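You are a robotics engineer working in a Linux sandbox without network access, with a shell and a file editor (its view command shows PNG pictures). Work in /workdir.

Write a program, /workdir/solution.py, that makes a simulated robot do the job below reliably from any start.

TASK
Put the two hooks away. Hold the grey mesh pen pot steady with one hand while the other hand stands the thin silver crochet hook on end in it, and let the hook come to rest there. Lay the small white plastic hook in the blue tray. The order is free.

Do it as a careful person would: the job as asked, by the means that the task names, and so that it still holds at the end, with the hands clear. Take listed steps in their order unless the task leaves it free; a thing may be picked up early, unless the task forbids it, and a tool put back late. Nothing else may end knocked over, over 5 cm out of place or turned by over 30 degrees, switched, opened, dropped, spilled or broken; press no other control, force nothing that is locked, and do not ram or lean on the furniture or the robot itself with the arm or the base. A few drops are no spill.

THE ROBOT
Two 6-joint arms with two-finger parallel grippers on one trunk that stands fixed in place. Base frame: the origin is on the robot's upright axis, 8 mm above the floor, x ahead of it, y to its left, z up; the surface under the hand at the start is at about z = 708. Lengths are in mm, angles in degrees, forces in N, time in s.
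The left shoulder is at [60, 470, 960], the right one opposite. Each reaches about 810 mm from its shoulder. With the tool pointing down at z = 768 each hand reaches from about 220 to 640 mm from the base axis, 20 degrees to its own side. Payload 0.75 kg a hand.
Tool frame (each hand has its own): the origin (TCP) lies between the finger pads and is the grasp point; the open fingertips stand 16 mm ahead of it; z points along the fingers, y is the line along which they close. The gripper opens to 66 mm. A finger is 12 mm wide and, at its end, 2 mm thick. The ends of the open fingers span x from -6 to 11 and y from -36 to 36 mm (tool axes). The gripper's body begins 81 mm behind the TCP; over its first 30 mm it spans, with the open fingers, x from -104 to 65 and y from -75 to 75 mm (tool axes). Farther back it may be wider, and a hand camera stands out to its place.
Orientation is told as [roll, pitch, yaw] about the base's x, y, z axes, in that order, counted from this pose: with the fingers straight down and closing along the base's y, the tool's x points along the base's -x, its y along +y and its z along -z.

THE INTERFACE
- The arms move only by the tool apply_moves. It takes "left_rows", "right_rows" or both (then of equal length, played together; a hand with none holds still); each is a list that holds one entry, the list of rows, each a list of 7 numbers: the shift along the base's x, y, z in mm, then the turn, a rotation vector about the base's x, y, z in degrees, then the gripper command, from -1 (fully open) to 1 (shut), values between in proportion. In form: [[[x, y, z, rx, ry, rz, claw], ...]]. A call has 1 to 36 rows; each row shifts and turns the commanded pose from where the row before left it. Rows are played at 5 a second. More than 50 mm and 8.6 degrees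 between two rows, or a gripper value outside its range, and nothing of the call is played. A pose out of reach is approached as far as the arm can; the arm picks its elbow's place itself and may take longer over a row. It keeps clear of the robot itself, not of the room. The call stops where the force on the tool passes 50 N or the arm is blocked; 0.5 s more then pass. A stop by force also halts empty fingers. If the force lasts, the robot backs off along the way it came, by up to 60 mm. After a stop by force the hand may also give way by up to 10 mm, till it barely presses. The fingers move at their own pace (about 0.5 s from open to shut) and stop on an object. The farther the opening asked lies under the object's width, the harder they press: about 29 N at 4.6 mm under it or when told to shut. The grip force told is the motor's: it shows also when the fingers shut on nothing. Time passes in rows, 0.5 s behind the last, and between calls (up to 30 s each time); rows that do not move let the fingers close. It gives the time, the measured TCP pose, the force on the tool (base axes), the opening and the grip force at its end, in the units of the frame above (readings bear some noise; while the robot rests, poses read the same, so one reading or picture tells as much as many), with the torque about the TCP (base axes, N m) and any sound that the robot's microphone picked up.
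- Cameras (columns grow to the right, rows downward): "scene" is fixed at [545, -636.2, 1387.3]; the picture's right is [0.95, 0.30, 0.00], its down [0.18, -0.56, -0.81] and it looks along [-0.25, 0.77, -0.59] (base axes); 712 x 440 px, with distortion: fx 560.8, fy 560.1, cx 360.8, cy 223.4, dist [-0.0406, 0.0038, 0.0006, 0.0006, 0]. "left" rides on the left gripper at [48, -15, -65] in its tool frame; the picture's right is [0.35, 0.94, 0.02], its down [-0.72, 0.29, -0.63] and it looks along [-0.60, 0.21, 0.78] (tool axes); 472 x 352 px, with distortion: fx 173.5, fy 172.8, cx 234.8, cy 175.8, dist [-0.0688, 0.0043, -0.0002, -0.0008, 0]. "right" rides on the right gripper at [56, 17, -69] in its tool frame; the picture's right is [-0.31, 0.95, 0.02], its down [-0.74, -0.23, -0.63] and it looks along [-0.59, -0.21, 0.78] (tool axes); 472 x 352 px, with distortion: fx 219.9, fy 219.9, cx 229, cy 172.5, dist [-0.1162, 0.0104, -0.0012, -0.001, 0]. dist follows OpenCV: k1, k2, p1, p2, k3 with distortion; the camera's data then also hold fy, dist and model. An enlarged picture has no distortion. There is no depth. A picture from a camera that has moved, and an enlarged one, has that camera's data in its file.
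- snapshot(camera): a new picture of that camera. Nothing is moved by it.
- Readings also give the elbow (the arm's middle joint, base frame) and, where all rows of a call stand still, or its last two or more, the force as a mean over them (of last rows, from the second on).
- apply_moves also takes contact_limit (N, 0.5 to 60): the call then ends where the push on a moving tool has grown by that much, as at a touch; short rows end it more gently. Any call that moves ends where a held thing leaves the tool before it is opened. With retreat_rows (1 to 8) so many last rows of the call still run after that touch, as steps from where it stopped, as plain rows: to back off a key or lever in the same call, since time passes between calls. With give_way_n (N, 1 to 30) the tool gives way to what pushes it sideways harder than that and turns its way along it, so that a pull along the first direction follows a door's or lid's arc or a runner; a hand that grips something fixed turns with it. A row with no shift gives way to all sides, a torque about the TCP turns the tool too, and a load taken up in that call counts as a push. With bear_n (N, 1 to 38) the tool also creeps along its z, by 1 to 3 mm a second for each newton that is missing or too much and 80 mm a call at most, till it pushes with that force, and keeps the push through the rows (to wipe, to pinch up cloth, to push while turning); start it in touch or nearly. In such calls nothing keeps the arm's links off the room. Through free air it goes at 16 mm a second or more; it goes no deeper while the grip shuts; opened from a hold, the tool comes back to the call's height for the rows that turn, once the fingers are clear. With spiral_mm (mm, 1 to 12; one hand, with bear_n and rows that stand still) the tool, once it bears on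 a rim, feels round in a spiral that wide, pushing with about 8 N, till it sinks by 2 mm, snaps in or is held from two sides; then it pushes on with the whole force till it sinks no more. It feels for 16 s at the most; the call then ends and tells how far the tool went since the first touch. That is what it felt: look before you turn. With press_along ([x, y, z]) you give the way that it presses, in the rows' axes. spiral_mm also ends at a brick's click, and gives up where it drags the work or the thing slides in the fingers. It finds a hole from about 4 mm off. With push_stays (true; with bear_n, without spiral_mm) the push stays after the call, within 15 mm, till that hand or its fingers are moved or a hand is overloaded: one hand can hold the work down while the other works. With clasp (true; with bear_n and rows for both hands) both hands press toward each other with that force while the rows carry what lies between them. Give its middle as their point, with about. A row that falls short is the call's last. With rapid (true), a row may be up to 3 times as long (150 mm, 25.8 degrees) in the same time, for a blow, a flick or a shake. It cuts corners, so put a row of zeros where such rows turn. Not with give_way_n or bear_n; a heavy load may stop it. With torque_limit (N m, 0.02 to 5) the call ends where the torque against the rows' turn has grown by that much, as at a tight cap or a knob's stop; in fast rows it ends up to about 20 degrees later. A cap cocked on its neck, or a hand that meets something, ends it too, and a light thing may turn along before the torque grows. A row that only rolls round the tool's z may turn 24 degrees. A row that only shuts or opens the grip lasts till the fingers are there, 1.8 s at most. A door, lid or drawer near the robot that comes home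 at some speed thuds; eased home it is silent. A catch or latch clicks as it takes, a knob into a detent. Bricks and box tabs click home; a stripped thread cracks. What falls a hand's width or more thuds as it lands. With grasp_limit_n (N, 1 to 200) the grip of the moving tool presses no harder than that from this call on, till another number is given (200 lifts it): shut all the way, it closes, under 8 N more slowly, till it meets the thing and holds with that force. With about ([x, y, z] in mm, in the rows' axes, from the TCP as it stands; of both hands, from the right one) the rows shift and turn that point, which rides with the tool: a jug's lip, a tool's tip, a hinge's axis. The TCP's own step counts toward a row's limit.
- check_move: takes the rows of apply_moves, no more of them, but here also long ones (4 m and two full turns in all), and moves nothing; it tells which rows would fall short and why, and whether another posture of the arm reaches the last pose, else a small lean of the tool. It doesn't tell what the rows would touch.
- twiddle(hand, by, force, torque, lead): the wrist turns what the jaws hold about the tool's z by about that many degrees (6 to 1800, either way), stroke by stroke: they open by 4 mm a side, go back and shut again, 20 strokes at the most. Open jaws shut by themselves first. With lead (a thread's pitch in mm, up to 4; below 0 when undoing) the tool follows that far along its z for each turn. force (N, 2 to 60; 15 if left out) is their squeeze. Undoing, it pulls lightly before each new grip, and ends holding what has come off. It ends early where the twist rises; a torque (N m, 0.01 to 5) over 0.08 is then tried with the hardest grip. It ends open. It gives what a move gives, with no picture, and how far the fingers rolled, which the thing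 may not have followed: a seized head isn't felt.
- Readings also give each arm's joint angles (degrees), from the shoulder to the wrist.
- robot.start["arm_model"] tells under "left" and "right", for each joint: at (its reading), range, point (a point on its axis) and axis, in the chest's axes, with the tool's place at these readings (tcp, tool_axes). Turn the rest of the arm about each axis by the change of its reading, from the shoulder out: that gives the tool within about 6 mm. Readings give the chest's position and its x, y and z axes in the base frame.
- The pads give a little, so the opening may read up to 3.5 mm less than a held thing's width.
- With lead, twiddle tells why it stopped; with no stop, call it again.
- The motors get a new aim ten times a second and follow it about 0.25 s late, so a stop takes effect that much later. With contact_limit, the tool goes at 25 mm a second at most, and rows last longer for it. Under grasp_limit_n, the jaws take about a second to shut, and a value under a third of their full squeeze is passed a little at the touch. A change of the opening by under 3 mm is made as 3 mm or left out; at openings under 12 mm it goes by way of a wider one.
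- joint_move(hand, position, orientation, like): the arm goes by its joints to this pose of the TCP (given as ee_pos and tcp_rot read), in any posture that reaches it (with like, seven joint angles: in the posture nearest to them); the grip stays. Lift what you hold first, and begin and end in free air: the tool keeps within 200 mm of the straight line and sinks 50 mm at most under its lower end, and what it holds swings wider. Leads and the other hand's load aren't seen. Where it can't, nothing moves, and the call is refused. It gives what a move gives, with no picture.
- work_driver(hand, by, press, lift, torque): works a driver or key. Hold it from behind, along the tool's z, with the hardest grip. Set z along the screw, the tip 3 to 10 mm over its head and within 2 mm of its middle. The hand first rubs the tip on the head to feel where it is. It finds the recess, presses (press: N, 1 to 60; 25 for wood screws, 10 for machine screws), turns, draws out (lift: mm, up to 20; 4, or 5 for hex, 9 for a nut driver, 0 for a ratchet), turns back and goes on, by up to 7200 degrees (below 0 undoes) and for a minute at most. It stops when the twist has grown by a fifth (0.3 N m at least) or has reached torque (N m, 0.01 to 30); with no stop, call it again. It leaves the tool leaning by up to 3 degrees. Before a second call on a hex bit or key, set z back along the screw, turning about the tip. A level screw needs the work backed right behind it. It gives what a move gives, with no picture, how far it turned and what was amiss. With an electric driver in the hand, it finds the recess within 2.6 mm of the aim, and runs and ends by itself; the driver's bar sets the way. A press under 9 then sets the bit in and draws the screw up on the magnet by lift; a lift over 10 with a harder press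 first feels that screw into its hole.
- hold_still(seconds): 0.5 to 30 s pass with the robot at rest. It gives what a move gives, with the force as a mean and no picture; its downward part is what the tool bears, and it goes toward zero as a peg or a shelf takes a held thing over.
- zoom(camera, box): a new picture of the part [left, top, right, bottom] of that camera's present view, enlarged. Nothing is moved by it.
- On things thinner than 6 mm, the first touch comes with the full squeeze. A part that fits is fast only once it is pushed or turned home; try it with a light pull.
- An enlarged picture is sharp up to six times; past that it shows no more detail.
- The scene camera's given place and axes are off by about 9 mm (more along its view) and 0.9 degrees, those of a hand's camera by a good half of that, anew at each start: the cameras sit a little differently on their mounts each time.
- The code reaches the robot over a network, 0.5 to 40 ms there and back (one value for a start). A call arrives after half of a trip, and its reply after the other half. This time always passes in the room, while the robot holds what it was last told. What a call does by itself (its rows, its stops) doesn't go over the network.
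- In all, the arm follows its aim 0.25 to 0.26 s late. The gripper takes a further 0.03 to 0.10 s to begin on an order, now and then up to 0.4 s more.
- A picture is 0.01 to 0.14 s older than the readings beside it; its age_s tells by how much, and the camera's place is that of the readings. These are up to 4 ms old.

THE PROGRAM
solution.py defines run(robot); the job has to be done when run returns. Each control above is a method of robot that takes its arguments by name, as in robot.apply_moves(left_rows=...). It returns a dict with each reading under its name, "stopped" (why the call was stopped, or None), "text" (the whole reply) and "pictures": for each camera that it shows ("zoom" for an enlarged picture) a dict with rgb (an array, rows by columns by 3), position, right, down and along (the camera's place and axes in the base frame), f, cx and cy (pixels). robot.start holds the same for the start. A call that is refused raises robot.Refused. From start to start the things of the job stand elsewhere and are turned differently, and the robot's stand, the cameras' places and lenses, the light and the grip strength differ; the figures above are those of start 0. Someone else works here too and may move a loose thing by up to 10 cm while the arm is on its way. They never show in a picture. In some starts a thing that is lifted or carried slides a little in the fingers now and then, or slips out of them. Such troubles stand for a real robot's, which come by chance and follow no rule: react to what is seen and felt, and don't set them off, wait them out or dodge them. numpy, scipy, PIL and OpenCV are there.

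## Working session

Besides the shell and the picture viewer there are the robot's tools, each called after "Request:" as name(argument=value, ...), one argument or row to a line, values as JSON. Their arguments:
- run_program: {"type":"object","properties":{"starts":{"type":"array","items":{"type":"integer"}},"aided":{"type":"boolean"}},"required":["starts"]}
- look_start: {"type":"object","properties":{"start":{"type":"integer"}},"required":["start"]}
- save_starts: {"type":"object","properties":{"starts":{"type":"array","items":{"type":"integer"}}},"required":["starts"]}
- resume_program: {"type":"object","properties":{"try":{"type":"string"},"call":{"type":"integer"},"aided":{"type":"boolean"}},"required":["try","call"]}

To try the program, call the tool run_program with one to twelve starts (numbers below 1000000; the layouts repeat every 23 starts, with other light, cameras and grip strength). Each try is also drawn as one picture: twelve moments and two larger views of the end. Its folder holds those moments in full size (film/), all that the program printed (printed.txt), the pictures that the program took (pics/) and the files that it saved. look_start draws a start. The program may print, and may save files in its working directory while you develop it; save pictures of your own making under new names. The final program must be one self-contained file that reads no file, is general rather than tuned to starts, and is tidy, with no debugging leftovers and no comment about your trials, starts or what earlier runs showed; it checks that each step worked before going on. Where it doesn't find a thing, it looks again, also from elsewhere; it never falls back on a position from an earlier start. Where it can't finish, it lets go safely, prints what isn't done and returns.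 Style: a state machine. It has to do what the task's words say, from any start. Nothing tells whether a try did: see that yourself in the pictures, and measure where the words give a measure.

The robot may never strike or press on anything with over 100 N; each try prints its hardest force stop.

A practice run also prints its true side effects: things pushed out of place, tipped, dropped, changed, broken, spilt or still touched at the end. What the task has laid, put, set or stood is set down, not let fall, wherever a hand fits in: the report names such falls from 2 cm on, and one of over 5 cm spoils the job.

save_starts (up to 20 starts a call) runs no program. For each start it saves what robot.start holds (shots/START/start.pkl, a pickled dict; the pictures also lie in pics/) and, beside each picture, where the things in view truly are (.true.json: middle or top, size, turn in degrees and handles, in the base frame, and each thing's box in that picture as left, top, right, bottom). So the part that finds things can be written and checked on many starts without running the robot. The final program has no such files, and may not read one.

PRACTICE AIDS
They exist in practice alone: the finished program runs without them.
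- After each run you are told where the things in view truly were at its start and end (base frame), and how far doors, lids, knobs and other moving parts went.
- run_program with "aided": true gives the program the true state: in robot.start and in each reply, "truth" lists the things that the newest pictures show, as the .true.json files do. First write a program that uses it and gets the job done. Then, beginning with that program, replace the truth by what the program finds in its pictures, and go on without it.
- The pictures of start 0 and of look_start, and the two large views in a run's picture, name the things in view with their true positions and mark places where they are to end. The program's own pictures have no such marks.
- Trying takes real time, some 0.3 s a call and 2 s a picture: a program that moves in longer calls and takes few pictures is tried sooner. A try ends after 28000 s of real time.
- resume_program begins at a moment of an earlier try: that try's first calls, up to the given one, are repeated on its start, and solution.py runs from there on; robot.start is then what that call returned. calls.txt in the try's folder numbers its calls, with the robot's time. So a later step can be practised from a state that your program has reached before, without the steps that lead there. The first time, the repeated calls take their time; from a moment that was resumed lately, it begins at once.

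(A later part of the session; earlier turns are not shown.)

View /workdir/runs/031_start1019/film.png

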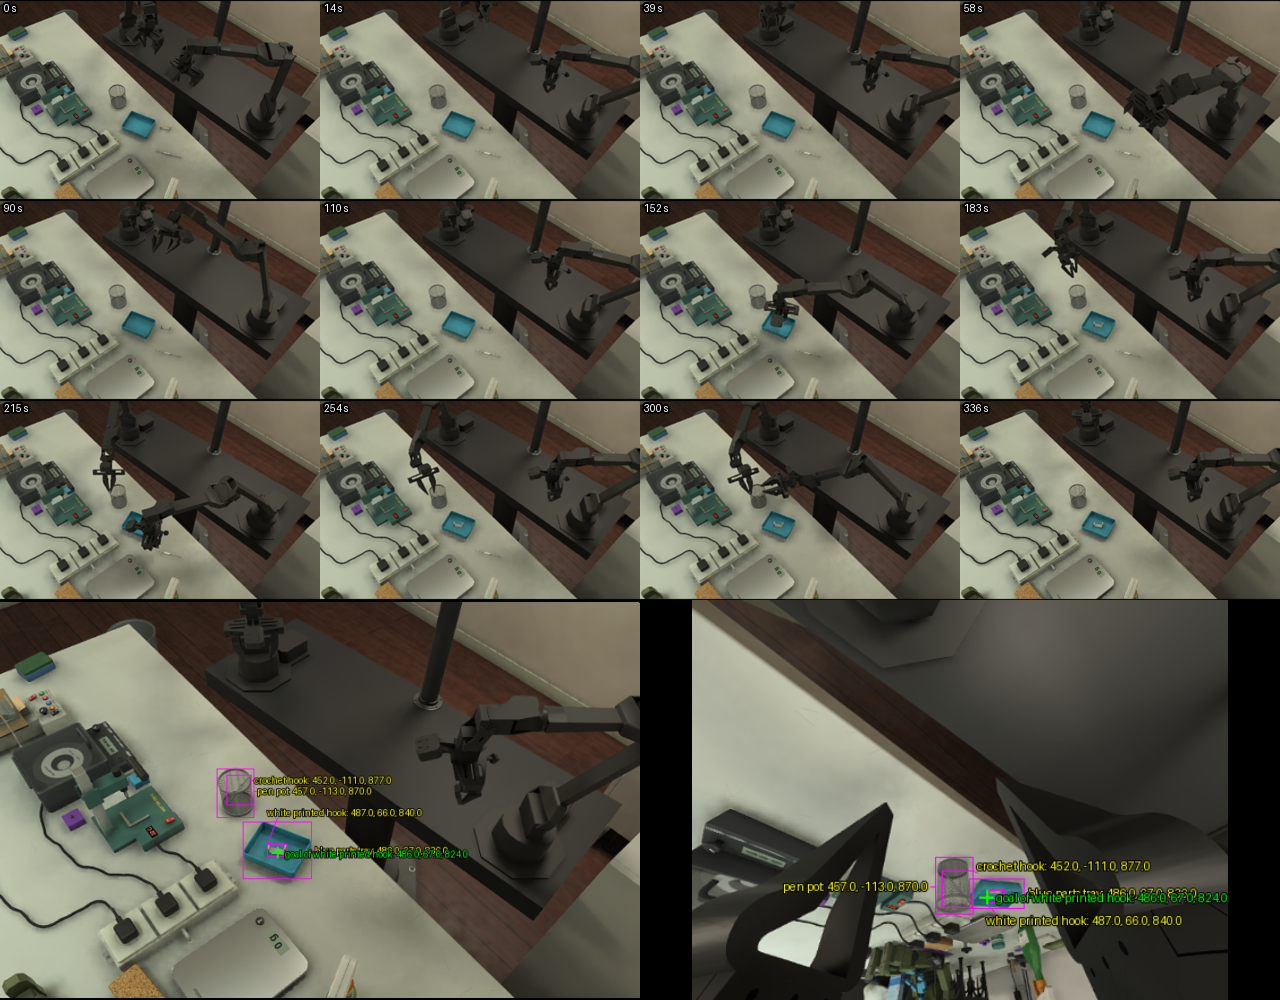

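View /workdir/runs/031_start1011/film.png

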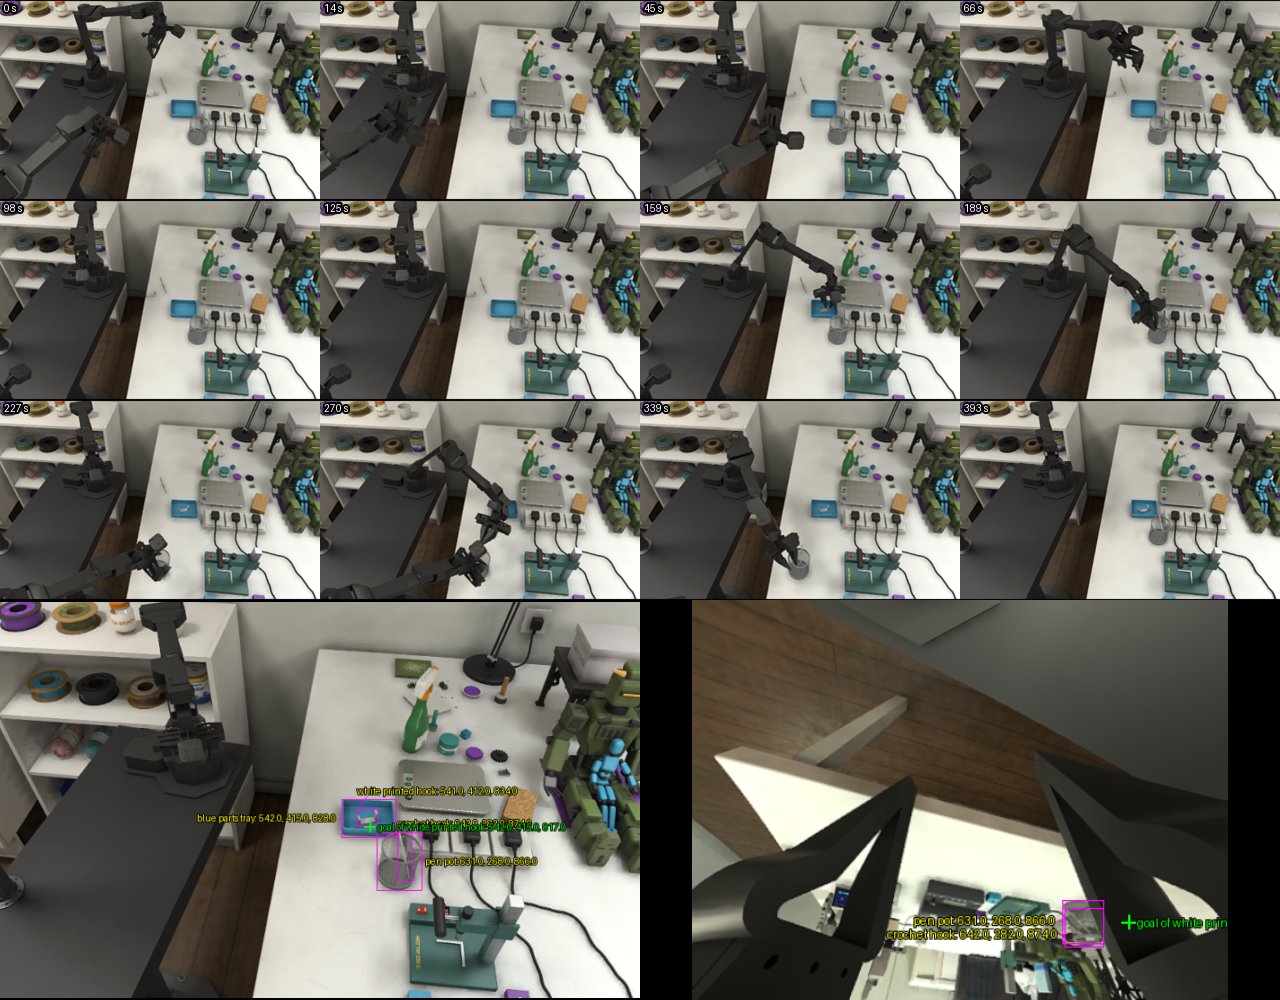

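View /workdir/runs/031_start1014/film.png

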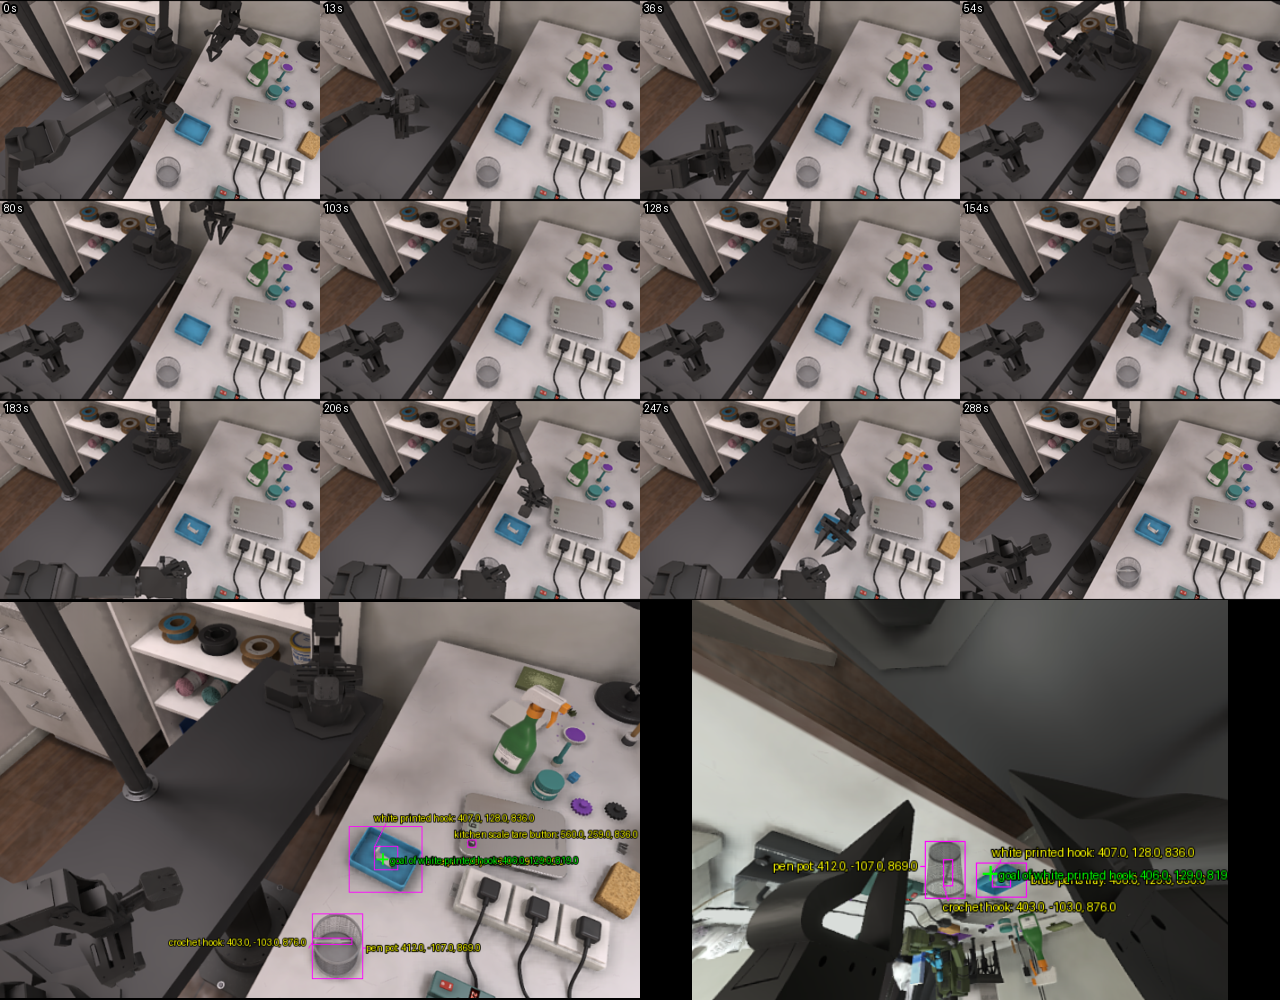

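```bash
cd /workdir && grep -n -E "^class |^def |^    def " solution.py | awk -F: '{printf "%s:%s  ", $1, $2} END {print ""}' | sed 's/    def /./g; s/(self[^ ]*[^)]*)//g' | fold -w 4000
```

```text
28:class Setback(Exception)  32:class NoWay(Setback)  56:def unit(v)  60:def bearing(v)  65:def level(angle)  70:def turn(axis, angle)  82:def rotation(vector)  86:def tool_axes(heading, tilt, roll=0.0)  91:def choices(*values)  96:def cube(centre, half)  100:def places_round(centre, reach, step=3.0)  106:def reaches(places)  111:def forward(side, q)  121:def inverse(side, tcp, axes)  135:def slack(q)  141:def steps_between(tcp, axes)  147:def ball_gap(a, b)  160:def sample(image, uv, outside=0)  168:def blur(image, sigma)  172:class View  175:.__init__  188:.project  196:.rays  199:.at_height  203:.pixels_per_mm  206:.shows  209:.light  221:def lens_of(picture)  227:def tinted(colours, low, high)  233:def slopes(image)  237:def doubled(v)  243:def points_on(lines, spacing)  253:def climb(score, start, steps)  261:def sharp_edges(light)  277:def roughness(view, points, directions)  287:class Edges  290:.__init__  299:.match))  311:.clutter))  320:class Tray  325:.__init__  333:.contains  336:.hull_points  354:def blue_patches(view)  364:def trace_outline(view, patch, count=90)  382:def tray_from_patch(view, patch, z)  390:.tray(v)  401:def spot_tray(view, expected, within)  412:def search_tray(view)  425:def lens_place(view, position, axes)  442:class Calibration  451:.__init__  464:.add_fingers  470:.joint_errors  473:.mount  477:.shifted  481:.place  493:.residuals  508:.add  515:.worst_misfit  531:class Thing  537:.__init__  542:.resting(cls, place, axes, size)  545:.placed  548:.within  552:.carried  557:.balls  565:.bottom  572:.distance  575:.local_outline  578:.match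))  582:.halo  589:.rate  602:.moved  607:.fitted  624:.search(cls, edges, places, sizes, stances=1, grow=True)  649:class Pot(Thing)  659:.outline_from  676:.mouth  690:.outline_from  703:class WhiteHook(Thing)  715:.outline_from  730:.pinches  772:def box_plan(centre, yaw, half)  776:.distance(xy)  782:def disc_plan(centre, radius)  786:def wall_of(plan, thickness)  790:def grid_plan(origin, cell, taken)  793:.lookup(xy)  799:def count_views(views, points)  814:class Room  817:.__init__  828:.fence_off  832:.put  840:.map_clutter  866:.clearance)  881:class Link  884:.__init__  888:.call  898:class Route  903:.__init__  922:.__lt__  926:class Arm  930:.__init__  940:.q  950:.gap  958:.joints  961:.slack  965:.balls  983:.clearances  988:.sees  995:.send  1013:.rest  1020:.play  1038:.strides  1045:.glide  1055:.settle  1064:.touch_down  1081:.rise  1085:.travel  1091:.route  1105:.raised  1113:class Hand(Arm)  1117:.__init__  1122:.holds  1130:.check_hold  1139:.lift  1145:.bring_over  1149:.set_down  1160:.let_go  1172:class Eyes  1173:.__init__  1178:.camera_pose  1186:.whole  1190:.zoom  1206:.panorama  1233:.sight_lines  1240:def tile_middles(uv, tile)  1242:.spread(values, width)  1253:def viewing_place(arm, target, axes, distance)  1261:def overlooking_pose(arm, target, used, steepness)  1281:def parking_pose(arm, sight_lines, height)  1304:class Poses  1307:.__init__  1311:.__getitem__  1314:.ranked  1320:.possible  1328:.weighed)  1343:.crowding  1354:def lack(value, wanted, least)  1360:def pinch_axes(heading, lean, cant)  1365:def looking_poses(arm, target, near, side, leeway)  1382:def white_hook_grasps(arm, hook)  1392:def laying_poses(arm, grasp, thing, places, yaws)  1400:def poses_in_tray(arm, grasp, hook, tray)  1405:def plan_white_hook(arm, hook, tray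)  1412:def rim_grasps(arm, pot, depth=10.0)  1423:def place_for_pot(room, pot)  1435:def plan_pot_move(arm, pot, place)  1442:def rod_grasps(arm, rod)  1452:def poses_as_first(arm, grasp, rod, first)  1459:def plan_rod_back(arm, rod, first)  1466:def free_end(rod)  1472:def standing_poses(arm, rod, pot)  1484:def plan_rod(arm, rod, pot, others)  1497:def plan_hold(holder, rod, pot)  1514:class Scout  1517:.__init__  1527:.middle  1534:.note  1541:.forget  1545:.note_tray  1549:.park  1556:.overlook  1567:.outlooks  1587:.follow_tray  1595:.find  1599:.examine  1614:.trust  1618:.search  1646:
.face)  1652:.confirm  1663:.last_look  1679:.rod_in_pot  1689:.look_into  1703:def distinct(finds)  1713:class State(enum.Enum)  1733:class Job  1738:.__init__  1755:.run  1778:.calibrate  1808:.white_hook_lies  1819:.nearest_first  1823:.choose  1866:.pick_white_hook  1888:.take_crochet_hook  1897:.lay_back_crochet_hook  1917:.pick_crochet_hook  1943:.release_pot  1954:.return_pot  1976:.free_hand  1985:.recover  2004:.give_up  
```

```bash
cd /workdir && sed -n 1713,2016p solution.py
```

```text
class State(enum.Enum):
    FIND_TRAY = enum.auto()
    CALIBRATE = enum.auto()
    SURVEY = enum.auto()
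    CHOOSE = enum.auto()
    PICK_WHITE_HOOK = enum.auto()
    LAY_WHITE_HOOK = enum.auto()
    LAY_BACK_CROCHET_HOOK = enum.auto()
    FETCH_POT = enum.auto()
    HOLD_POT = enum.auto()
    PICK_CROCHET_HOOK = enum.auto()
    STAND_CROCHET_HOOK = enum.auto()
    RELEASE_POT = enum.auto()
    RETURN_POT = enum.auto()
    RECOVER = enum.auto()
    LOOK_AROUND = enum.auto()
    GIVE_UP = enum.auto()
    DONE = enum.auto()


class Job:
    """The state machine: each state is a method that does its step and returns the next state."""
    GOALS = {WhiteHook: "the white hook does not lie in the blue tray",
             CrochetHook: "the crochet hook does not stand in the pen pot"}

    def __init__(self, robot):
        self.link, self.calibration, self.room = Link(robot), Calibration(robot.start), Room()
        self.hands = [Hand(side, self.link, self.calibration, self.room)
                      for side in ("right", "left")]
        self.hands[0].other, self.hands[1].other = self.hands[::-1]
        self.eyes = Eyes(self.link, self.calibration, {hand.side: hand for hand in self.hands})
        self.scout = Scout(self.eyes, self.room)
        self.things = self.scout.things
        self.worker = self.hands[1]
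        self.overviews = []
        self.calibrated = False
        self.to_do = set(self.GOALS)
        self.rod_lifted = False
        self.pot_home = None  # where the pot stood, as long as it stands elsewhere
        self.setbacks = []
        self.hemmed_in = False  # whether the last setback was for want of a way

    def run(self):
        """Go from state to state. A fit that breaks down on a picture counts as a setback."""
        state = State.FIND_TRAY
        while state is not State.DONE:
            try:
                state = getattr(self, state.name.lower())()
            except (Setback, ValueError, cv2.error) as setback:
                print(f"Setback in {state.name}: {setback}.")
                self.setbacks.append(str(setback))
                self.hemmed_in = isinstance(setback, NoWay)
                hopeless = len(self.setbacks) > 14 or self.setbacks.count(str(setback)) > 4
                state = State.GIVE_UP if hopeless else State.RECOVER

    def find_tray(self):
        self.calibration.sightings.clear()
        self.scout.park(*self.hands)
        for camera in self.scout.outlooks():
            self.overviews.append(self.eyes.whole(camera))
            tray = self.calibration.tray = search_tray(self.overviews[-1])
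            if tray is not None and self.scout.sight_tray(camera, 2 * DEG):
                return State.CALIBRATE
        raise Setback("the blue tray was not found")

    def calibrate(self):
        for hand in self.hands:
            sighted = 0
            for _ in range(9):
                if sighted < 5 and self.scout.overlook(hand, self.scout.tray.place, 27 * DEG):
                    self.overviews.append(self.eyes.whole(hand.side))
                    self.calibration.add_fingers(self.overviews[-1])
                    sighted += self.scout.sight_tray(hand.side, (14 if sighted == 0 else 6) * DEG)
            self.scout.park(hand)
            if sighted < 2:
                raise Setback(f"the {hand.side} hand could not see the tray")
        self.scout.sight_tray("scene", 6 * DEG)
        if self.calibration.worst_misfit() > 4:
            raise Setback("the pictures of the tray do not agree")
        self.calibrated = True
        return State.SURVEY

    def survey(self):
        """See where the things are and what is left to do."""
        self.scout.park(self.worker, self.worker.other)
        self.scout.search([Pot, WhiteHook] + [CrochetHook] * (CrochetHook in self.to_do))
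        self.room.map_clutter([self.calibration.place(view) for view in self.overviews],
                              self.scout.tray, self.scout.first.values())
        stood = CrochetHook not in self.to_do
        done = {WhiteHook: self.white_hook_lies(), CrochetHook: self.crochet_hook_stands()}
        self.to_do = {kind for kind in done if not done[kind]}
        if stood and not done[CrochetHook]:
            raise Setback("the crochet hook is not seen in the pot")
        return State.CHOOSE

    def white_hook_lies(self):
        hook = self.things.get(WhiteHook)
        return hook is not None and self.scout.tray.contains(hook.corners).all()

    def crochet_hook_stands(self):
        rod = self.things.get(CrochetHook)
        elsewhere = CrochetHook in self.to_do and rod is not None and rod.score >= SURE
        if elsewhere or not self.rod_lifted or Pot not in self.things:
            return False
        return self.scout.rod_in_pot(self.nearest_first(Pot)[0])

    def nearest_first(self, kind):
        place = self.things[kind].centre
        return sorted(self.hands, key=lambda hand: np.linalg.norm(place - SHOULDER[hand.side]))

    def choose(self):
        """Choose the next part of the job that can be done, and the hand that does it."""
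        pot, rod, hook = map(self.things.get, (Pot, CrochetHook, WhiteHook))
        if WhiteHook in self.to_do and hook:
            for hand in self.nearest_first(WhiteHook):
                if plan_white_hook(hand, hook, self.scout.tray).possible:
                    self.worker = hand
                    return State.PICK_WHITE_HOOK
        if CrochetHook in self.to_do and rod and pot:
            hands = [hand for hand in self.nearest_first(CrochetHook)
                     if rod_grasps(hand, rod).possible]
            strayed = rod.distance(self.scout.first[CrochetHook]) > 50
            cramped = strayed and rod.distance(pot) < 170
            for hand in hands:
                if not cramped and plan_hold(hand.other, rod, pot).possible:
                    self.worker = hand
                    return State.HOLD_POT
            for hand in hands:
                if strayed and plan_rod_back(hand, rod, self.scout.first[CrochetHook]).possible:
                    self.worker = hand
                    return State.LAY_BACK_CROCHET_HOOK
            if hands:
                return State.FETCH_POT
        if self.pot_home is not None and pot:
            return State.RETURN_POT
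        if self.to_do:
            raise NoWay("a thing was not found or is out of reach")
        return State.DONE

    def reach_for(self, hand, kind, plan, height):
        """Bring the open hand over a thing, looking at it on the way. Returns the grasp."""
        purpose = f"to grasp the {kind.NAME}"
        grasp = plan(self.things[kind]).best(purpose)
        thing = self.scout.confirm(hand, kind, hand.joints(grasp.tcp + UP * height, grasp.axes))
        grasp = plan(thing).best(purpose)
        hand.bring_over(grasp, height)
        seen = self.scout.last_look(hand, kind)
        swing = seen.axes @ thing.axes.T
        grasp.tcp, grasp.axes = seen.centre + swing @ (grasp.tcp - thing.centre), swing @ grasp.axes
        hand.grip(grasp.gap)
        hand.settle(grasp.tcp + UP * (height - 12), grasp.axes)
        return grasp

    def pick_white_hook(self):
        hand, tray = self.worker, self.scout.tray
        grasp = self.reach_for(hand, WhiteHook, lambda hook: plan_white_hook(hand, hook, tray), 45)
        hand.settle(grasp.tcp, grasp.axes, step=6)
        hand.close_on(self.things[WhiteHook], 20)
        hand.lift(tray.top - tray.place[2] + 14)
        return State.LAY_WHITE_HOOK

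    def lay_white_hook(self):
        hand = self.worker
        for _ in range(4):
            tray = self.scout.tray
            pose = poses_in_tray(hand, hand.grasp, hand.thing, tray).best("to reach into the tray")
            hand.bring_over(pose, tray.top - tray.floor[2] + 14, margin=8)
            if not (self.scout.follow_tray(hand.side) or self.scout.follow_tray("scene")):
                break
            if np.linalg.norm(self.scout.tray.place - tray.place) < 8:
                self.scout.note(hand.set_down(pose))
                hand.rise(55)
                return State.SURVEY
        raise Setback("the tray is not under the hand")

    def take_crochet_hook(self, plan):
        hand = self.worker
        grasp = self.reach_for(hand, CrochetHook, plan, 35)
        if not hand.touch_down(grasp.tcp, grasp.axes):
            raise Setback("the fingers did not meet the table")
        hand.close_on(self.things[CrochetHook], 200)
        self.rod_lifted = True
        hand.lift(35)

    def lay_back_crochet_hook(self):
        """Take the crochet hook from where the hands would be in each other's way."""
        hand, first = self.worker, self.scout.first[CrochetHook]
        self.take_crochet_hook(lambda rod: plan_rod_back(hand, rod, first))
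        pose = poses_as_first(hand, hand.grasp, hand.thing, first).best("to lay the hook back")
        hand.bring_over(pose, 35)
        self.scout.note(hand.set_down(pose))
        hand.rise(45)
        return State.SURVEY

    def hold_pot(self):
        hand, rod = self.worker.other, self.things[CrochetHook]
        if rod.score < SURE:
            rod = self.scout.confirm(self.worker, CrochetHook, self.worker.q)
            self.scout.park(self.worker)
        grasp = self.reach_for(hand, Pot, lambda pot: plan_hold(hand, rod, pot), 35)
        hand.settle(grasp.tcp, grasp.axes, step=6, within=1.5)
        hand.close_on(self.things[Pot], 7)
        return State.PICK_CROCHET_HOOK

    def pick_crochet_hook(self):
        hand, holder = self.worker, self.worker.other

        def plan(rod):
            grasps, costs = plan_rod(hand, rod, holder.thing, [holder.balls(holder.q)])
            return Poses(grasps.tcp, grasps.axes, grasps.gap, costs[0])

        self.take_crochet_hook(plan)
        return State.STAND_CROCHET_HOOK

    def stand_crochet_hook(self):
        hand, holder = self.worker, self.worker.other
        height = holder.thing.size + OVER_RIM
        stands = standing_poses(hand, hand.held, holder.thing)
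        stands.cost += stands.crowding(hand, [holder.balls(holder.q)], height, hand.load)[0]
        pose = stands.best("to stand the crochet hook in the pot")
        hand.bring_over(pose, height)
        holder.check_hold()
        self.scout.note(hand.set_down(pose))
        self.link.call("hold_still", seconds=1)
        tcp, axes = hand.pose
        hand.glide(tcp + 25 * (UP - axes[:, 2]), axes, step=6)
        self.link.call("hold_still", seconds=3)
        self.to_do.remove(CrochetHook)
        return State.RELEASE_POT

    def release_pot(self):
        self.scout.park(self.worker)
        self.worker.other.let_go()
        self.worker.other.rise(45)
        return State.SURVEY

    def fetch_pot(self):
        """Bring a pot that only one hand can reach to where both can."""
        self.move_pot(place_for_pot(self.room, self.things[Pot]))
        return State.SURVEY

    def return_pot(self):
        if np.linalg.norm(self.things[Pot].foot - self.pot_home) > 25:
            self.move_pot(self.pot_home)
            return State.SURVEY
        self.pot_home = None
        return State.CHOOSE

    def move_pot(self, place):
        pot = self.things[Pot]
        costs = [plan_pot_move(hand, pot, place).cost.min(initial=np.inf) for hand in self.hands]
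        hand = self.worker = self.hands[np.argmin(costs)]
        grasp = self.reach_for(hand, Pot, lambda pot: plan_pot_move(hand, pot, place), 45)
        hand.settle(grasp.tcp, grasp.axes, step=6, within=1.5)
        hand.close_on(self.things[Pot], 15)
        if self.pot_home is None:
            self.pot_home = hand.thing.foot
        hand.lift(17)
        pose = Poses(hand.grasp.tcp + place - hand.thing.foot, hand.grasp.axes, grasp.gap, 0.0)
        hand.settle(pose.tcp + UP * 17, pose.axes, step=10)
        self.scout.note(hand.set_down(pose))
        hand.rise(60)

    def free_hand(self, hand):
        """Put back what the hand still carries, open it and lift it clear."""
        if hand.holds and len(hand.load):
            hand.bring_over(hand.grasp, 35)
            self.scout.note(hand.set_down(hand.grasp))
        hand.let_go()
        if self.calibrated and self.room.clearance(hand.balls(hand.q), ("unmapped",)) < 20:
            hand.rise(45)

    def recover(self):
        for hand in self.hands:
            hand.failures.append(hand.q)
        self.free_hand(self.worker)
        self.scout.park(self.worker)
        self.free_hand(self.worker.other)
        if not self.calibrated:
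            return State.FIND_TRAY
        return State.LOOK_AROUND if self.hemmed_in else State.SURVEY

    def look_around(self):
        """More pictures from above make the map finer, which may open a way."""
        for kind, thing in self.things.items():
            hand = self.nearest_first(kind)[0]
            self.scout.park(hand.other)
            if self.scout.overlook(hand, thing.centre, 60 * DEG):
                self.overviews.append(self.eyes.whole(hand.side))
        return State.SURVEY

    def give_up(self):
        for hand in (self.worker, self.worker.other):
            for step in (self.free_hand, Hand.let_go, self.scout.park):
                with contextlib.suppress(Setback):
                    step(hand)
        undone = [goal for kind, goal in self.GOALS.items() if kind in self.to_do]
        undone += ["the pen pot is not back at its place"] * (self.pot_home is not None)
        print(f"Not done: {'; '.join(undone) or 'the last check'}. Reason: {self.setbacks[-1]}.")
        return State.DONE


def run(robot):
    Job(robot).run()
```

```bash
cd /workdir && sed -n 1298,1512p solution.py; sed -n 1013,1170p solution.py
```

```text
STUBS = np.array([14.0, 19.0])  # how far from its tail or its head the crochet hook is held
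ROD_LEAN = 10 * DEG
OVER_RIM = 24.0  # how high the crochet hook passes over the pot


class Poses:
    """Tool poses to choose from, each with the opening to come in with and a cost."""

    def __init__(self, tcp, axes, gap, cost):
        self.tcp, self.axes, self.cost = tcp, axes, cost
        self.gap = np.broadcast_to(gap, np.shape(cost))

    def __getitem__(self, index):
        return Poses(self.tcp[index], self.axes[index], self.gap[index], self.cost[index])

    def ranked(self, count):
        """The cheapest of them, without those that are impossible."""
        order = np.argsort(self.cost)[:count]
        return self[order[np.isfinite(self.cost[order])]]

    @property
    def possible(self):
        return np.isfinite(self.cost).any()

    def best(self, purpose):
        if not self.possible:
            raise NoWay(f"no pose was found {purpose}")
        return self[self.cost.argmin()]

    def weighed(self, arm, rise=0.0, skip=()):
        """With the cost of joints near their ends and of little room, here and higher up."""
        cost = np.array(self.cost, float)
        for height in {0.0, rise}:
            q = arm.joints(self.tcp + UP * height, self.axes)
            cost += lack(arm.slack(q) / DEG, 10, 0) + 0.1 * (q[:, 3] ** 2 + q[:, 5] ** 2)
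            cost += sum(2 * np.exp(-8 * ((q - failed) ** 2).sum(1)) for failed in arm.failures)
            open_ = np.isfinite(cost)
            balls = arm.balls(q[open_], self.gap[open_], NO_LOAD)
            fingers, body = np.split(balls, [2 * len(FINGER_BALLS)], axis=1)
            above = (body[..., 2] - body[..., 3]).min(1) - arm.room.table
            cost[open_] += (lack(arm.room.clearance(fingers, ("table", *skip)), 5, -5)
                            + lack(arm.room.clearance(body), 25, 0) + lack(above, 35, 15))
        return Poses(self.tcp, self.axes, self.gap, cost)

    def crowding(self, arm, others, rise=0.0, load=NO_LOAD):
        """For each set of the other arm's balls: the cost of how near the arm and its load come
        to it in each pose and on the way down to it."""
        heights = np.linspace(0, rise, int(rise / 35) + 1)[:, None, None]
        balls = arm.balls(arm.joints(self.tcp + UP * heights, self.axes), self.gap, load)
        own, carried = np.split(balls, [balls.shape[2] - len(load)], axis=2)
        return np.array([lack(ball_gap(own, other).min(0), 35, 8)
                         + lack(ball_gap(carried, other).min(0), 22, 4)
                         for other in others]).reshape(len(others), len(self.cost))


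def lack(value, wanted, least):
    """A cost that grows from nothing at the wanted value to impossible under the least one."""
    short = np.maximum(wanted - value, 0) / (wanted - least)
    return np.where(short > 1, np.inf, 8 * short ** 2)


def pinch_axes(heading, lean, cant):
    """Fingers that close across the heading, lean along it and cant to its side."""
    return turn("z", heading) @ turn("x", cant) @ tool_axes(0.0, lean)


def looking_poses(arm, target, near, side, leeway):
    """Poses for a clear look at the target, not far from the joint angles near. The leeway tells
    by what angles the look should and must keep to the side (a direction) that is asked for."""
    swing, tilt, roll, far = choices(np.arange(-30, 31, 15), np.arange(-30, 51, 10),
                                     np.arange(-150, 151, 30), (1, 1.25, 1.55, 1.9))
    axes = tool_axes(bearing(target - SHOULDER[arm.side]) + swing * DEG, tilt * DEG, roll * DEG)
    tcp, line = viewing_place(arm, target, axes, far * 230)
    sight = np.insert(target + line[:, None] * np.linspace(0.25, 1, 8)[:, None], 3, 0, axis=2)
    astray = np.arccos(np.clip(unit(line) @ unit(side), -1, 1))
    cost = (lack(arm.room.clearance(sight, ("table", "unmapped")), 30, -30) + 6 * (far - 1)
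            + lack(-astray, -leeway[0], -leeway[1])
            + np.abs(arm.joints(tcp, axes) - near).sum(1))
    looks = Poses(tcp, axes, FULL_GAP, cost).weighed(arm)
    looks.cost += 2 * looks.crowding(arm, [arm.other.balls(arm.other.q)])[0]
    return looks


def white_hook_grasps(arm, hook):
    spots, headings, widths = map(np.array, zip(*hook.pinches()))
    spots[:, 2] = np.maximum(spots[:, 2] - 3, hook.bottom + 5)
    k, flip, lean, cant = choices(range(len(spots)), (0, np.pi), np.arange(-30, 31, 10),
                                  np.arange(-20, 21, 10))
    axes = pinch_axes(headings[k] + flip, lean * DEG, cant * DEG)
    cost = (lean / 25) ** 2 + (cant / 8) ** 2 + widths[k] / 10
    return Poses(spots[k] - axes @ TIP, axes, widths[k] + 20, cost).weighed(arm, 45, (hook.NAME,))


def laying_poses(arm, grasp, thing, places, yaws):
    """Poses in which the grasped thing lies as it did, but at these places and turned so far."""
    k, yaw = choices(range(len(places)), yaws)
    tcp = places[k] + turn("z", yaw) @ (grasp.tcp - thing.foot)
    cost = 3 * np.abs(np.sin(yaw / 2)) + np.linalg.norm(places[k] - places.mean(0), axis=1) / 12
    return Poses(tcp, turn("z", yaw) @ grasp.axes, grasp.gap, cost).weighed(arm, 45, (thing.NAME,))


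def poses_in_tray(arm, grasp, hook, tray):
    places = tray.floor + np.column_stack(choices((-15, 0, 15), (-8, 0, 8))) @ tray.axes[:, :2].T
    return laying_poses(arm, grasp, hook, places, np.arange(0, 360, 15) * DEG)


def plan_white_hook(arm, hook, tray):
    """The grasps of the white hook, each with the cost of laying it down as well."""
    grasps = white_hook_grasps(arm, hook).ranked(16)
    grasps.cost += [poses_in_tray(arm, grasp, hook, tray).cost.min() for grasp in grasps]
    return grasps


def rim_grasps(arm, pot, depth=10.0):
    """Poses in which one finger is inside of the pot's rim and the other outside."""
    around, flip, lean = choices(np.arange(0, 360, 15) * DEG, (-np.pi / 2, np.pi / 2),
                                 np.arange(-30, 61, 10) * DEG)
    axes = pinch_axes(around + flip, lean, 0.0)
    rim = pot.mouth + level(around) * (Pot.RADIUS - 0.04) * pot.size
    tips = rim + axes[:, :, 2] * (0.8 * depth / np.cos(lean))[:, None] - UP * 0.2 * depth
    cost = lack(-lean / DEG, -45, -62)
    return Poses(tips - axes @ TIP, axes, 28.0, cost).weighed(arm, 35, (pot.NAME,))


def place_for_pot(room, pot):
    """A bare place on the table that both hands reach well, with a clear way there."""
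    places = places_round(pot.foot, 320, 10)
    shifts = np.pad(places - pot.foot, ((0, 0), (0, 1))) * np.linspace(0.4, 1, 7)[:, None, None]
    free = room.clearance(pot.balls() + shifts[..., None, :], ("table", pot.NAME)).min(0)
    cost = (lack(room.bare(places[:, :2]), 80, 50) + lack(free, 25, 5)
            + lack(-reaches(places).max(0), -680, -770) + np.linalg.norm(shifts[-1], axis=1) / 100)
    if not np.isfinite(cost.min()) or np.linalg.norm(shifts[-1, cost.argmin()]) < 30:
        raise NoWay("no better place was found for the pen pot")
    return places[cost.argmin()]


def plan_pot_move(arm, pot, place):
    """The grasps of the pot, each with the cost of setting it down at this place as well."""
    grasps = rim_grasps(arm, pot, depth=16.0).ranked(200)
    there = Poses(grasps.tcp + place - pot.foot, grasps.axes, grasps.gap, grasps.cost)
    return Poses(grasps.tcp, grasps.axes, grasps.gap, there.weighed(arm, 35, (pot.NAME,)).cost)


def rod_grasps(arm, rod):
    head, flip, lean, cant = choices((0, 1), (0, np.pi), np.arange(-36, 37, 6),
                                     np.arange(-12, 13, 4))
    axes = pinch_axes(bearing(rod.axes[:, 0]) + flip, lean * DEG, cant * DEG)
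    along = (2 * head - 1) * (rod.HALF * rod.size - STUBS[head])
    spots = rod.centre + np.outer(along, rod.axes[:, 0])
    cost = (cant / 3) ** 2 + 2 * head
    return Poses(spots - axes @ TIP, axes, 24.0, cost).weighed(arm, 35, (rod.NAME,))


def poses_as_first(arm, grasp, rod, first):
    """Poses in which the grasped rod lies about as it did at first, either way round."""
    back = bearing(first.axes[:, 0]) - bearing(rod.axes[:, 0])
    yaws = back + np.add(*choices((0, 180), (-20, 0, 20))) * DEG
    return laying_poses(arm, grasp, rod, first.foot[None], yaws)


def plan_rod_back(arm, rod, first):
    """The grasps of the rod, each with the cost of laying it back as well."""
    grasps = rod_grasps(arm, rod).ranked(24)
    grasps.cost += [poses_as_first(arm, grasp, rod, first).cost.min() for grasp in grasps]
    return grasps


def free_end(rod):
    """For a rod placed in the tool frame: its end far from the fingers and the way there."""
    way = rod.axes[:, 0] * np.sign((rod.centre - TIP) @ rod.axes[:, 0])
    return rod.centre + way * rod.HALF * rod.size, way


def standing_poses(arm, rod, pot):
    """Poses in which the held rod (tool frame) stands on the pot's floor and all but leans on
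    the rim."""
    foot, way = free_end(rod)
    toward, spin = choices(np.arange(0, 360, 30) * DEG, np.arange(0, 360, 12) * DEG)
    axes = (rotation(np.cross(UP, level(toward)) * ROD_LEAN) @ turn("z", spin)
            @ Rotation.align_vectors(-UP, way)[0].as_matrix())
    out = (Pot.RADIUS - 0.05 - rod.RADIUS - np.tan(ROD_LEAN)) * pot.size - 4
    tcp = pot.placed(UP * (Pot.FLOOR - 0.5)) + level(toward) * out - axes @ foot
    return Poses(tcp, axes, 34.0, np.zeros(len(tcp))).weighed(arm, pot.size + OVER_RIM)


def plan_rod(arm, rod, pot, others):
    """The grasps of the rod, and for each set of the other arm's balls the cost of each grasp
    with that of standing the rod in the pot."""
    grasps = rod_grasps(arm, rod).ranked(24)
    costs = grasps.cost + grasps.crowding(arm, others, 35)
    for k, grasp in enumerate(grasps):
        held = rod.within(grasp.tcp, grasp.axes)
        stands = standing_poses(arm, held, pot).ranked(48)
        crowding = stands.crowding(arm, others, pot.size + OVER_RIM, held.balls())
        costs[:, k] += (stands.cost + crowding).min(1, initial=np.inf)
    return grasps, costs


def plan_hold(holder, rod, pot):
    """The holds on the pot, each with the cost of what the other hand then has to do."""
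    holds = rim_grasps(holder, pot).ranked(120)
    shut = holder.balls(holder.joints(holds.tcp, holds.axes), 5.0)
    holds.cost += plan_rod(holder.other, rod, pot, shut)[1].min(1, initial=np.inf)
    return holds


# --------------------------------------------------------------------------------------
# Keeping track of the things
# --------------------------------------------------------------------------------------

LIKELY, CONFIRMED, SURE = 0.33, 0.41, 0.5  # scores of a find
IN_POT = 0.4  # how much of the mesh's pattern the crochet hook has to hide
WORKSPACE = np.array([420.0, 100.0, 800.0])  # where to look as long as nothing has been seen

    def rest(self):
        self.send(np.zeros((1, 6)))

    def grip(self, gap, force=200):
        self.claw = float(np.clip(1 - 2 * gap / FULL_GAP, -1, 1))
        self.send(np.zeros((2, 6)), grasp_limit_n=force)

    def play(self, path, step, keep_lag):
        """Follow a dense joint path from here, in rows of at most step mm that ease in and out.
        Joints that turn round are given the extra way that their friction takes up. Over a
        short way the arm keeps its present lag behind the commanded pose."""
        shares = np.concatenate([[0], np.cumsum(self.strides(path, step))])
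        count = int(np.ceil(shares[-1]))
        pace = np.ones(count) if count < 3 else np.r_[0.3, 0.7, np.ones(count - 2), 0.7, 0.3]
        marks = np.concatenate([[0], np.cumsum(pace)]) * shares[-1] / pace.sum()
        path = np.column_stack([np.interp(marks, shares, joint) for joint in path.T])
        aims = [path[0] + self.FRICTION * self.trailing]
        for before, q in zip(path, path[1:]):
            self.trailing = np.clip(self.trailing + (q - before) / (0.25 * DEG), -1, 1)
            aims.append(q + self.FRICTION * self.trailing)
        tcp, axes = forward(self.side, aims - self.calibration.joint_errors(self.side))[2:]
        if not keep_lag:
            tcp[0], axes[0] = self.aim
        self.send(steps_between(tcp, axes))

    def strides(self, path, step):
        """The length of each piece of a joint path, counted in rows."""
        steps = steps_between(*forward(self.side, path)[2:])
        return np.maximum.reduce([np.linalg.norm(steps[:, :3], axis=1) / step,
                                  np.linalg.norm(steps[:, 3:], axis=1) / min(6.0, step / 2),
                                  np.abs(np.diff(path, axis=0)).max(1) / (8 * DEG)]) + 1e-9

    def glide(self, tcp, axes, step=12.0):
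        """Move the tool along a straight line."""
        here, lean = self.pose
        share = np.linspace(0, 1, 25)[:, None]
        swing = Rotation.from_matrix(axes @ lean.T).as_rotvec()
        path = self.joints(here + share * (tcp - here), rotation(share * swing) @ lean)
        if slack(path).min() < min(slack(path[0]), 0) - 8 * DEG:
            raise NoWay(f"a straight move is out of the {self.side} arm's reach")
        self.play(np.unwrap(path, axis=0), step, keep_lag=True)

    def settle(self, tcp, axes, step=12.0, within=2.5):
        """Glide there and take out what the soft joints leave over."""
        for _ in range(4):
            self.glide(tcp, axes, step)
            if np.linalg.norm(self.pose[0] - tcp) < within:
                return
        if np.linalg.norm(self.pose[0] - tcp) > 8:
            raise Setback(f"the {self.side} hand did not get to its place")

    def touch_down(self, tcp, axes):
        """Sink toward this pose, at last in small steps, till something holds the tool up.
        Tells whether that happened about there."""
        self.glide(tcp + UP * min(self.pose[0][2] - tcp[2] - 8, 12), axes, step=8)
        lag, pushes = 0.0, []
        while self.pose[0][2] > tcp[2] - 16:
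            here = self.pose[0]
            pushes.append(self.push)
            self.send([[*np.clip((tcp - here)[:2] / 3, -0.8, 0.8), -2.5, 0, 0, 0]])
            lag = max(lag + 2.1 - (here[2] - self.pose[0][2]), 0)
            pressing = self.push - np.median(pushes)
            if lag > 3 or (lag > 1 and pressing > 8):
                if pressing > 12:
                    self.send([[0, 0, (pressing - 8) / 5, 0, 0, 0]])
                return np.linalg.norm(self.pose[0] - tcp) < 20
        return False

    def rise(self, by):
        tcp, axes = self.pose
        self.glide(tcp + UP * by, axes)

    def travel(self, goal, margin=30.0):
        """Go to these joint angles by a short and clear way."""
        if np.abs(goal - self.q).max() > 1.5 * DEG:
            step = 22.0 if len(self.load) else 30.0
            self.play(self.route(goal, margin).path, step, keep_lag=False)

    def route(self, goal, margin):
        """The best of the ways straight and over the top, bent further to lower its cost."""
        here, heights = self.q, (0, 50, 110, 180)
        ends = itertools.product(*[[self.raised(q, by) for by in heights] for q in (here, goal)])
        best = min(Route(self, np.array([here, a, (a + b) / 2, b, goal]), margin) for a, b in ends)
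        random = np.random.default_rng(len(self.failures))
        for spread in np.geomspace(30, 4, 500 if best.tightness > 0.1 or len(self.load) else 0):
            bend = random.normal(0, spread * DEG, 6) * [1, 0.6, 0.6, 1, 1, 2]
            stops = best.stops + np.outer([0, *random.random(3) ** 2, 0], bend)
            best = min(best, Route(self, stops, margin))
        if best.tightness > 1:
            raise NoWay(f"no clear way was found for the {self.side} arm")
        return best

    def raised(self, q, by):
        """The same pose higher up, drawn toward the shoulder as far as reach requires."""
        tcp, axes = forward(self.side, q)[2:]
        inward = -level(q[0]) * np.arange(0, 200, 20)[:, None]
        higher = inverse(self.side, tcp + UP * by + inward, axes)
        return np.clip(higher[np.argmax(higher[:, 2] > JOINT_LOW[2])], JOINT_LOW, JOINT_HIGH)


class Hand(Arm):
    """An arm that takes hold of things."""
    EMPTY = 1.5  # fingers that are nearer together than this hold nothing

    def __init__(self, *arguments):
        super().__init__(*arguments)
        self.thing = self.grasp = None  # the held thing as it lay, and the tool's pose then

    @property
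    def holds(self):
        return self.thing is not None and self.gap > self.EMPTY

    @property
    def held(self):
        """The held thing in the tool frame."""
        return self.thing.within(self.grasp.tcp, self.grasp.axes)

    def check_hold(self):
        if not self.holds:
            raise Setback(f"the {self.thing.NAME} is not in the fingers")

    def close_on(self, thing, force):
        self.grip(0, force)
        self.thing, self.grasp = thing, Poses(*self.pose, self.gap + 18, 0.0)
        self.check_hold()

    def lift(self, by):
        del self.room.solids[self.thing.NAME]
        self.load = self.held.balls()
        self.rise(by)
        self.check_hold()

    def bring_over(self, pose, height, margin=30.0):
        self.travel(self.joints(pose.tcp + UP * height, pose.axes), margin)
        self.settle(pose.tcp + UP * height, pose.axes, within=3.5)

    def set_down(self, pose):
        """Lower the held thing from above this pose till it bears, and let go. Returns it."""
        self.check_hold()
        if not self.touch_down(pose.tcp, pose.axes):
            raise Setback(f"the {self.thing.NAME} found nothing to rest on")
        self.check_hold()
        self.send([[0, 0, 5, 0, 0, 0]])
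        thing = self.thing.carried(self.grasp, pose.tcp, pose.axes)
        self.let_go(pose.gap)
        return thing

    def let_go(self, gap=0.0):
        """Open the shut fingers by stages, so that what they held settles gently."""
        self.thing, self.load = None, NO_LOAD
        if self.claw == 1:
            for opening in (self.gap + 9, self.gap + 14, max(self.gap + 19, gap)):
                self.grip(opening)


# --------------------------------------------------------------------------------------
# Taking pictures
# --------------------------------------------------------------------------------------
```

```bash
cd /workdir/dev && ls -t | head -30 | tr '\n' ' '; echo; ls src; cat build.py; cat src/trace.py 2>/dev/null | head -80
```

```text
core.py t35.py t34.py t33.py ends.py faults.py sides.py t32.py t31.py x2.py x1.py t30.py t29.py t28.py util.py t27.py t26.py t25.py t24.py t23.py devlog.py replay.py trace.py e8.py q.sh fake.py e7.py t22.py e6.py t21.py 
10_base.py
20_view.py
25_edges.py
30_tray.py
40_things.py
50_room.py
60_arm.py
70_eyes.py
80_plans.py
85_scout.py
90_job.py
import glob,sys
src=''.join(open(f).read() for f in sorted(glob.glob('/workdir/dev/src/*.py')))
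src=src.rstrip('\n')+'\n'
open('/workdir/dev/core.py','w').write(src)
if len(sys.argv)>1:
    extra=''.join('\n\n'+open('/workdir/dev/'+a+'.py').read() for a in sys.argv[1:] if a!='final')
    open('/workdir/solution.py','w').write(src+extra)
```

```bash
cd /workdir/runs && for s in 1014 1019; do echo == $s; grep -n hold_still 031_start$s/calls.txt; n=$(grep -n hold_still 031_start$s/calls.txt | head -1 | cut -d: -f1); sed -n "$((n-18)),$((n+3))p" 031_start$s/calls.txt | tr '\n' ';'; echo; done; cp /workdir/solution.py /workdir/dev/final_031.py; ls /workdir/tmp/*.py 2>/dev/null | head
```

```text
== 1014
153:153 241.1 s hold_still
155:155 246.9 s hold_still
135 222.7 s apply_moves;136 223.4 s apply_moves;137 227.3 s apply_moves;138 228.0 s apply_moves;139 228.7 s apply_moves;140 229.4 s apply_moves;141 230.2 s apply_moves;142 230.9 s apply_moves;143 231.6 s apply_moves;144 232.3 s apply_moves;145 233.0 s apply_moves;146 233.7 s apply_moves;147 234.4 s apply_moves;148 235.1 s apply_moves;149 235.8 s apply_moves;150 237.6 s apply_moves;151 238.5 s apply_moves;152 239.6 s apply_moves;153 241.1 s hold_still;154 243.4 s apply_moves;155 246.9 s hold_still;156 252.2 s apply_moves;
== 1019
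183:183 299.6 s hold_still
185:185 305.2 s hold_still
165 271.7 s apply_moves;166 272.4 s apply_moves;167 273.6 s apply_moves;168 275.1 s apply_moves;169 284.2 s apply_moves;170 284.9 s apply_moves;171 288.7 s apply_moves;172 289.4 s apply_moves;173 290.2 s apply_moves;174 290.9 s apply_moves;175 291.6 s apply_moves;176 292.4 s apply_moves;177 293.1 s apply_moves;178 293.9 s apply_moves;179 294.6 s apply_moves;180 295.7 s apply_moves;181 296.9 s apply_moves;182 298.0 s apply_moves;183 299.6 s hold_still;184 301.7 s apply_moves;185 305.2 s hold_still;186 311.4 s apply_moves;
```

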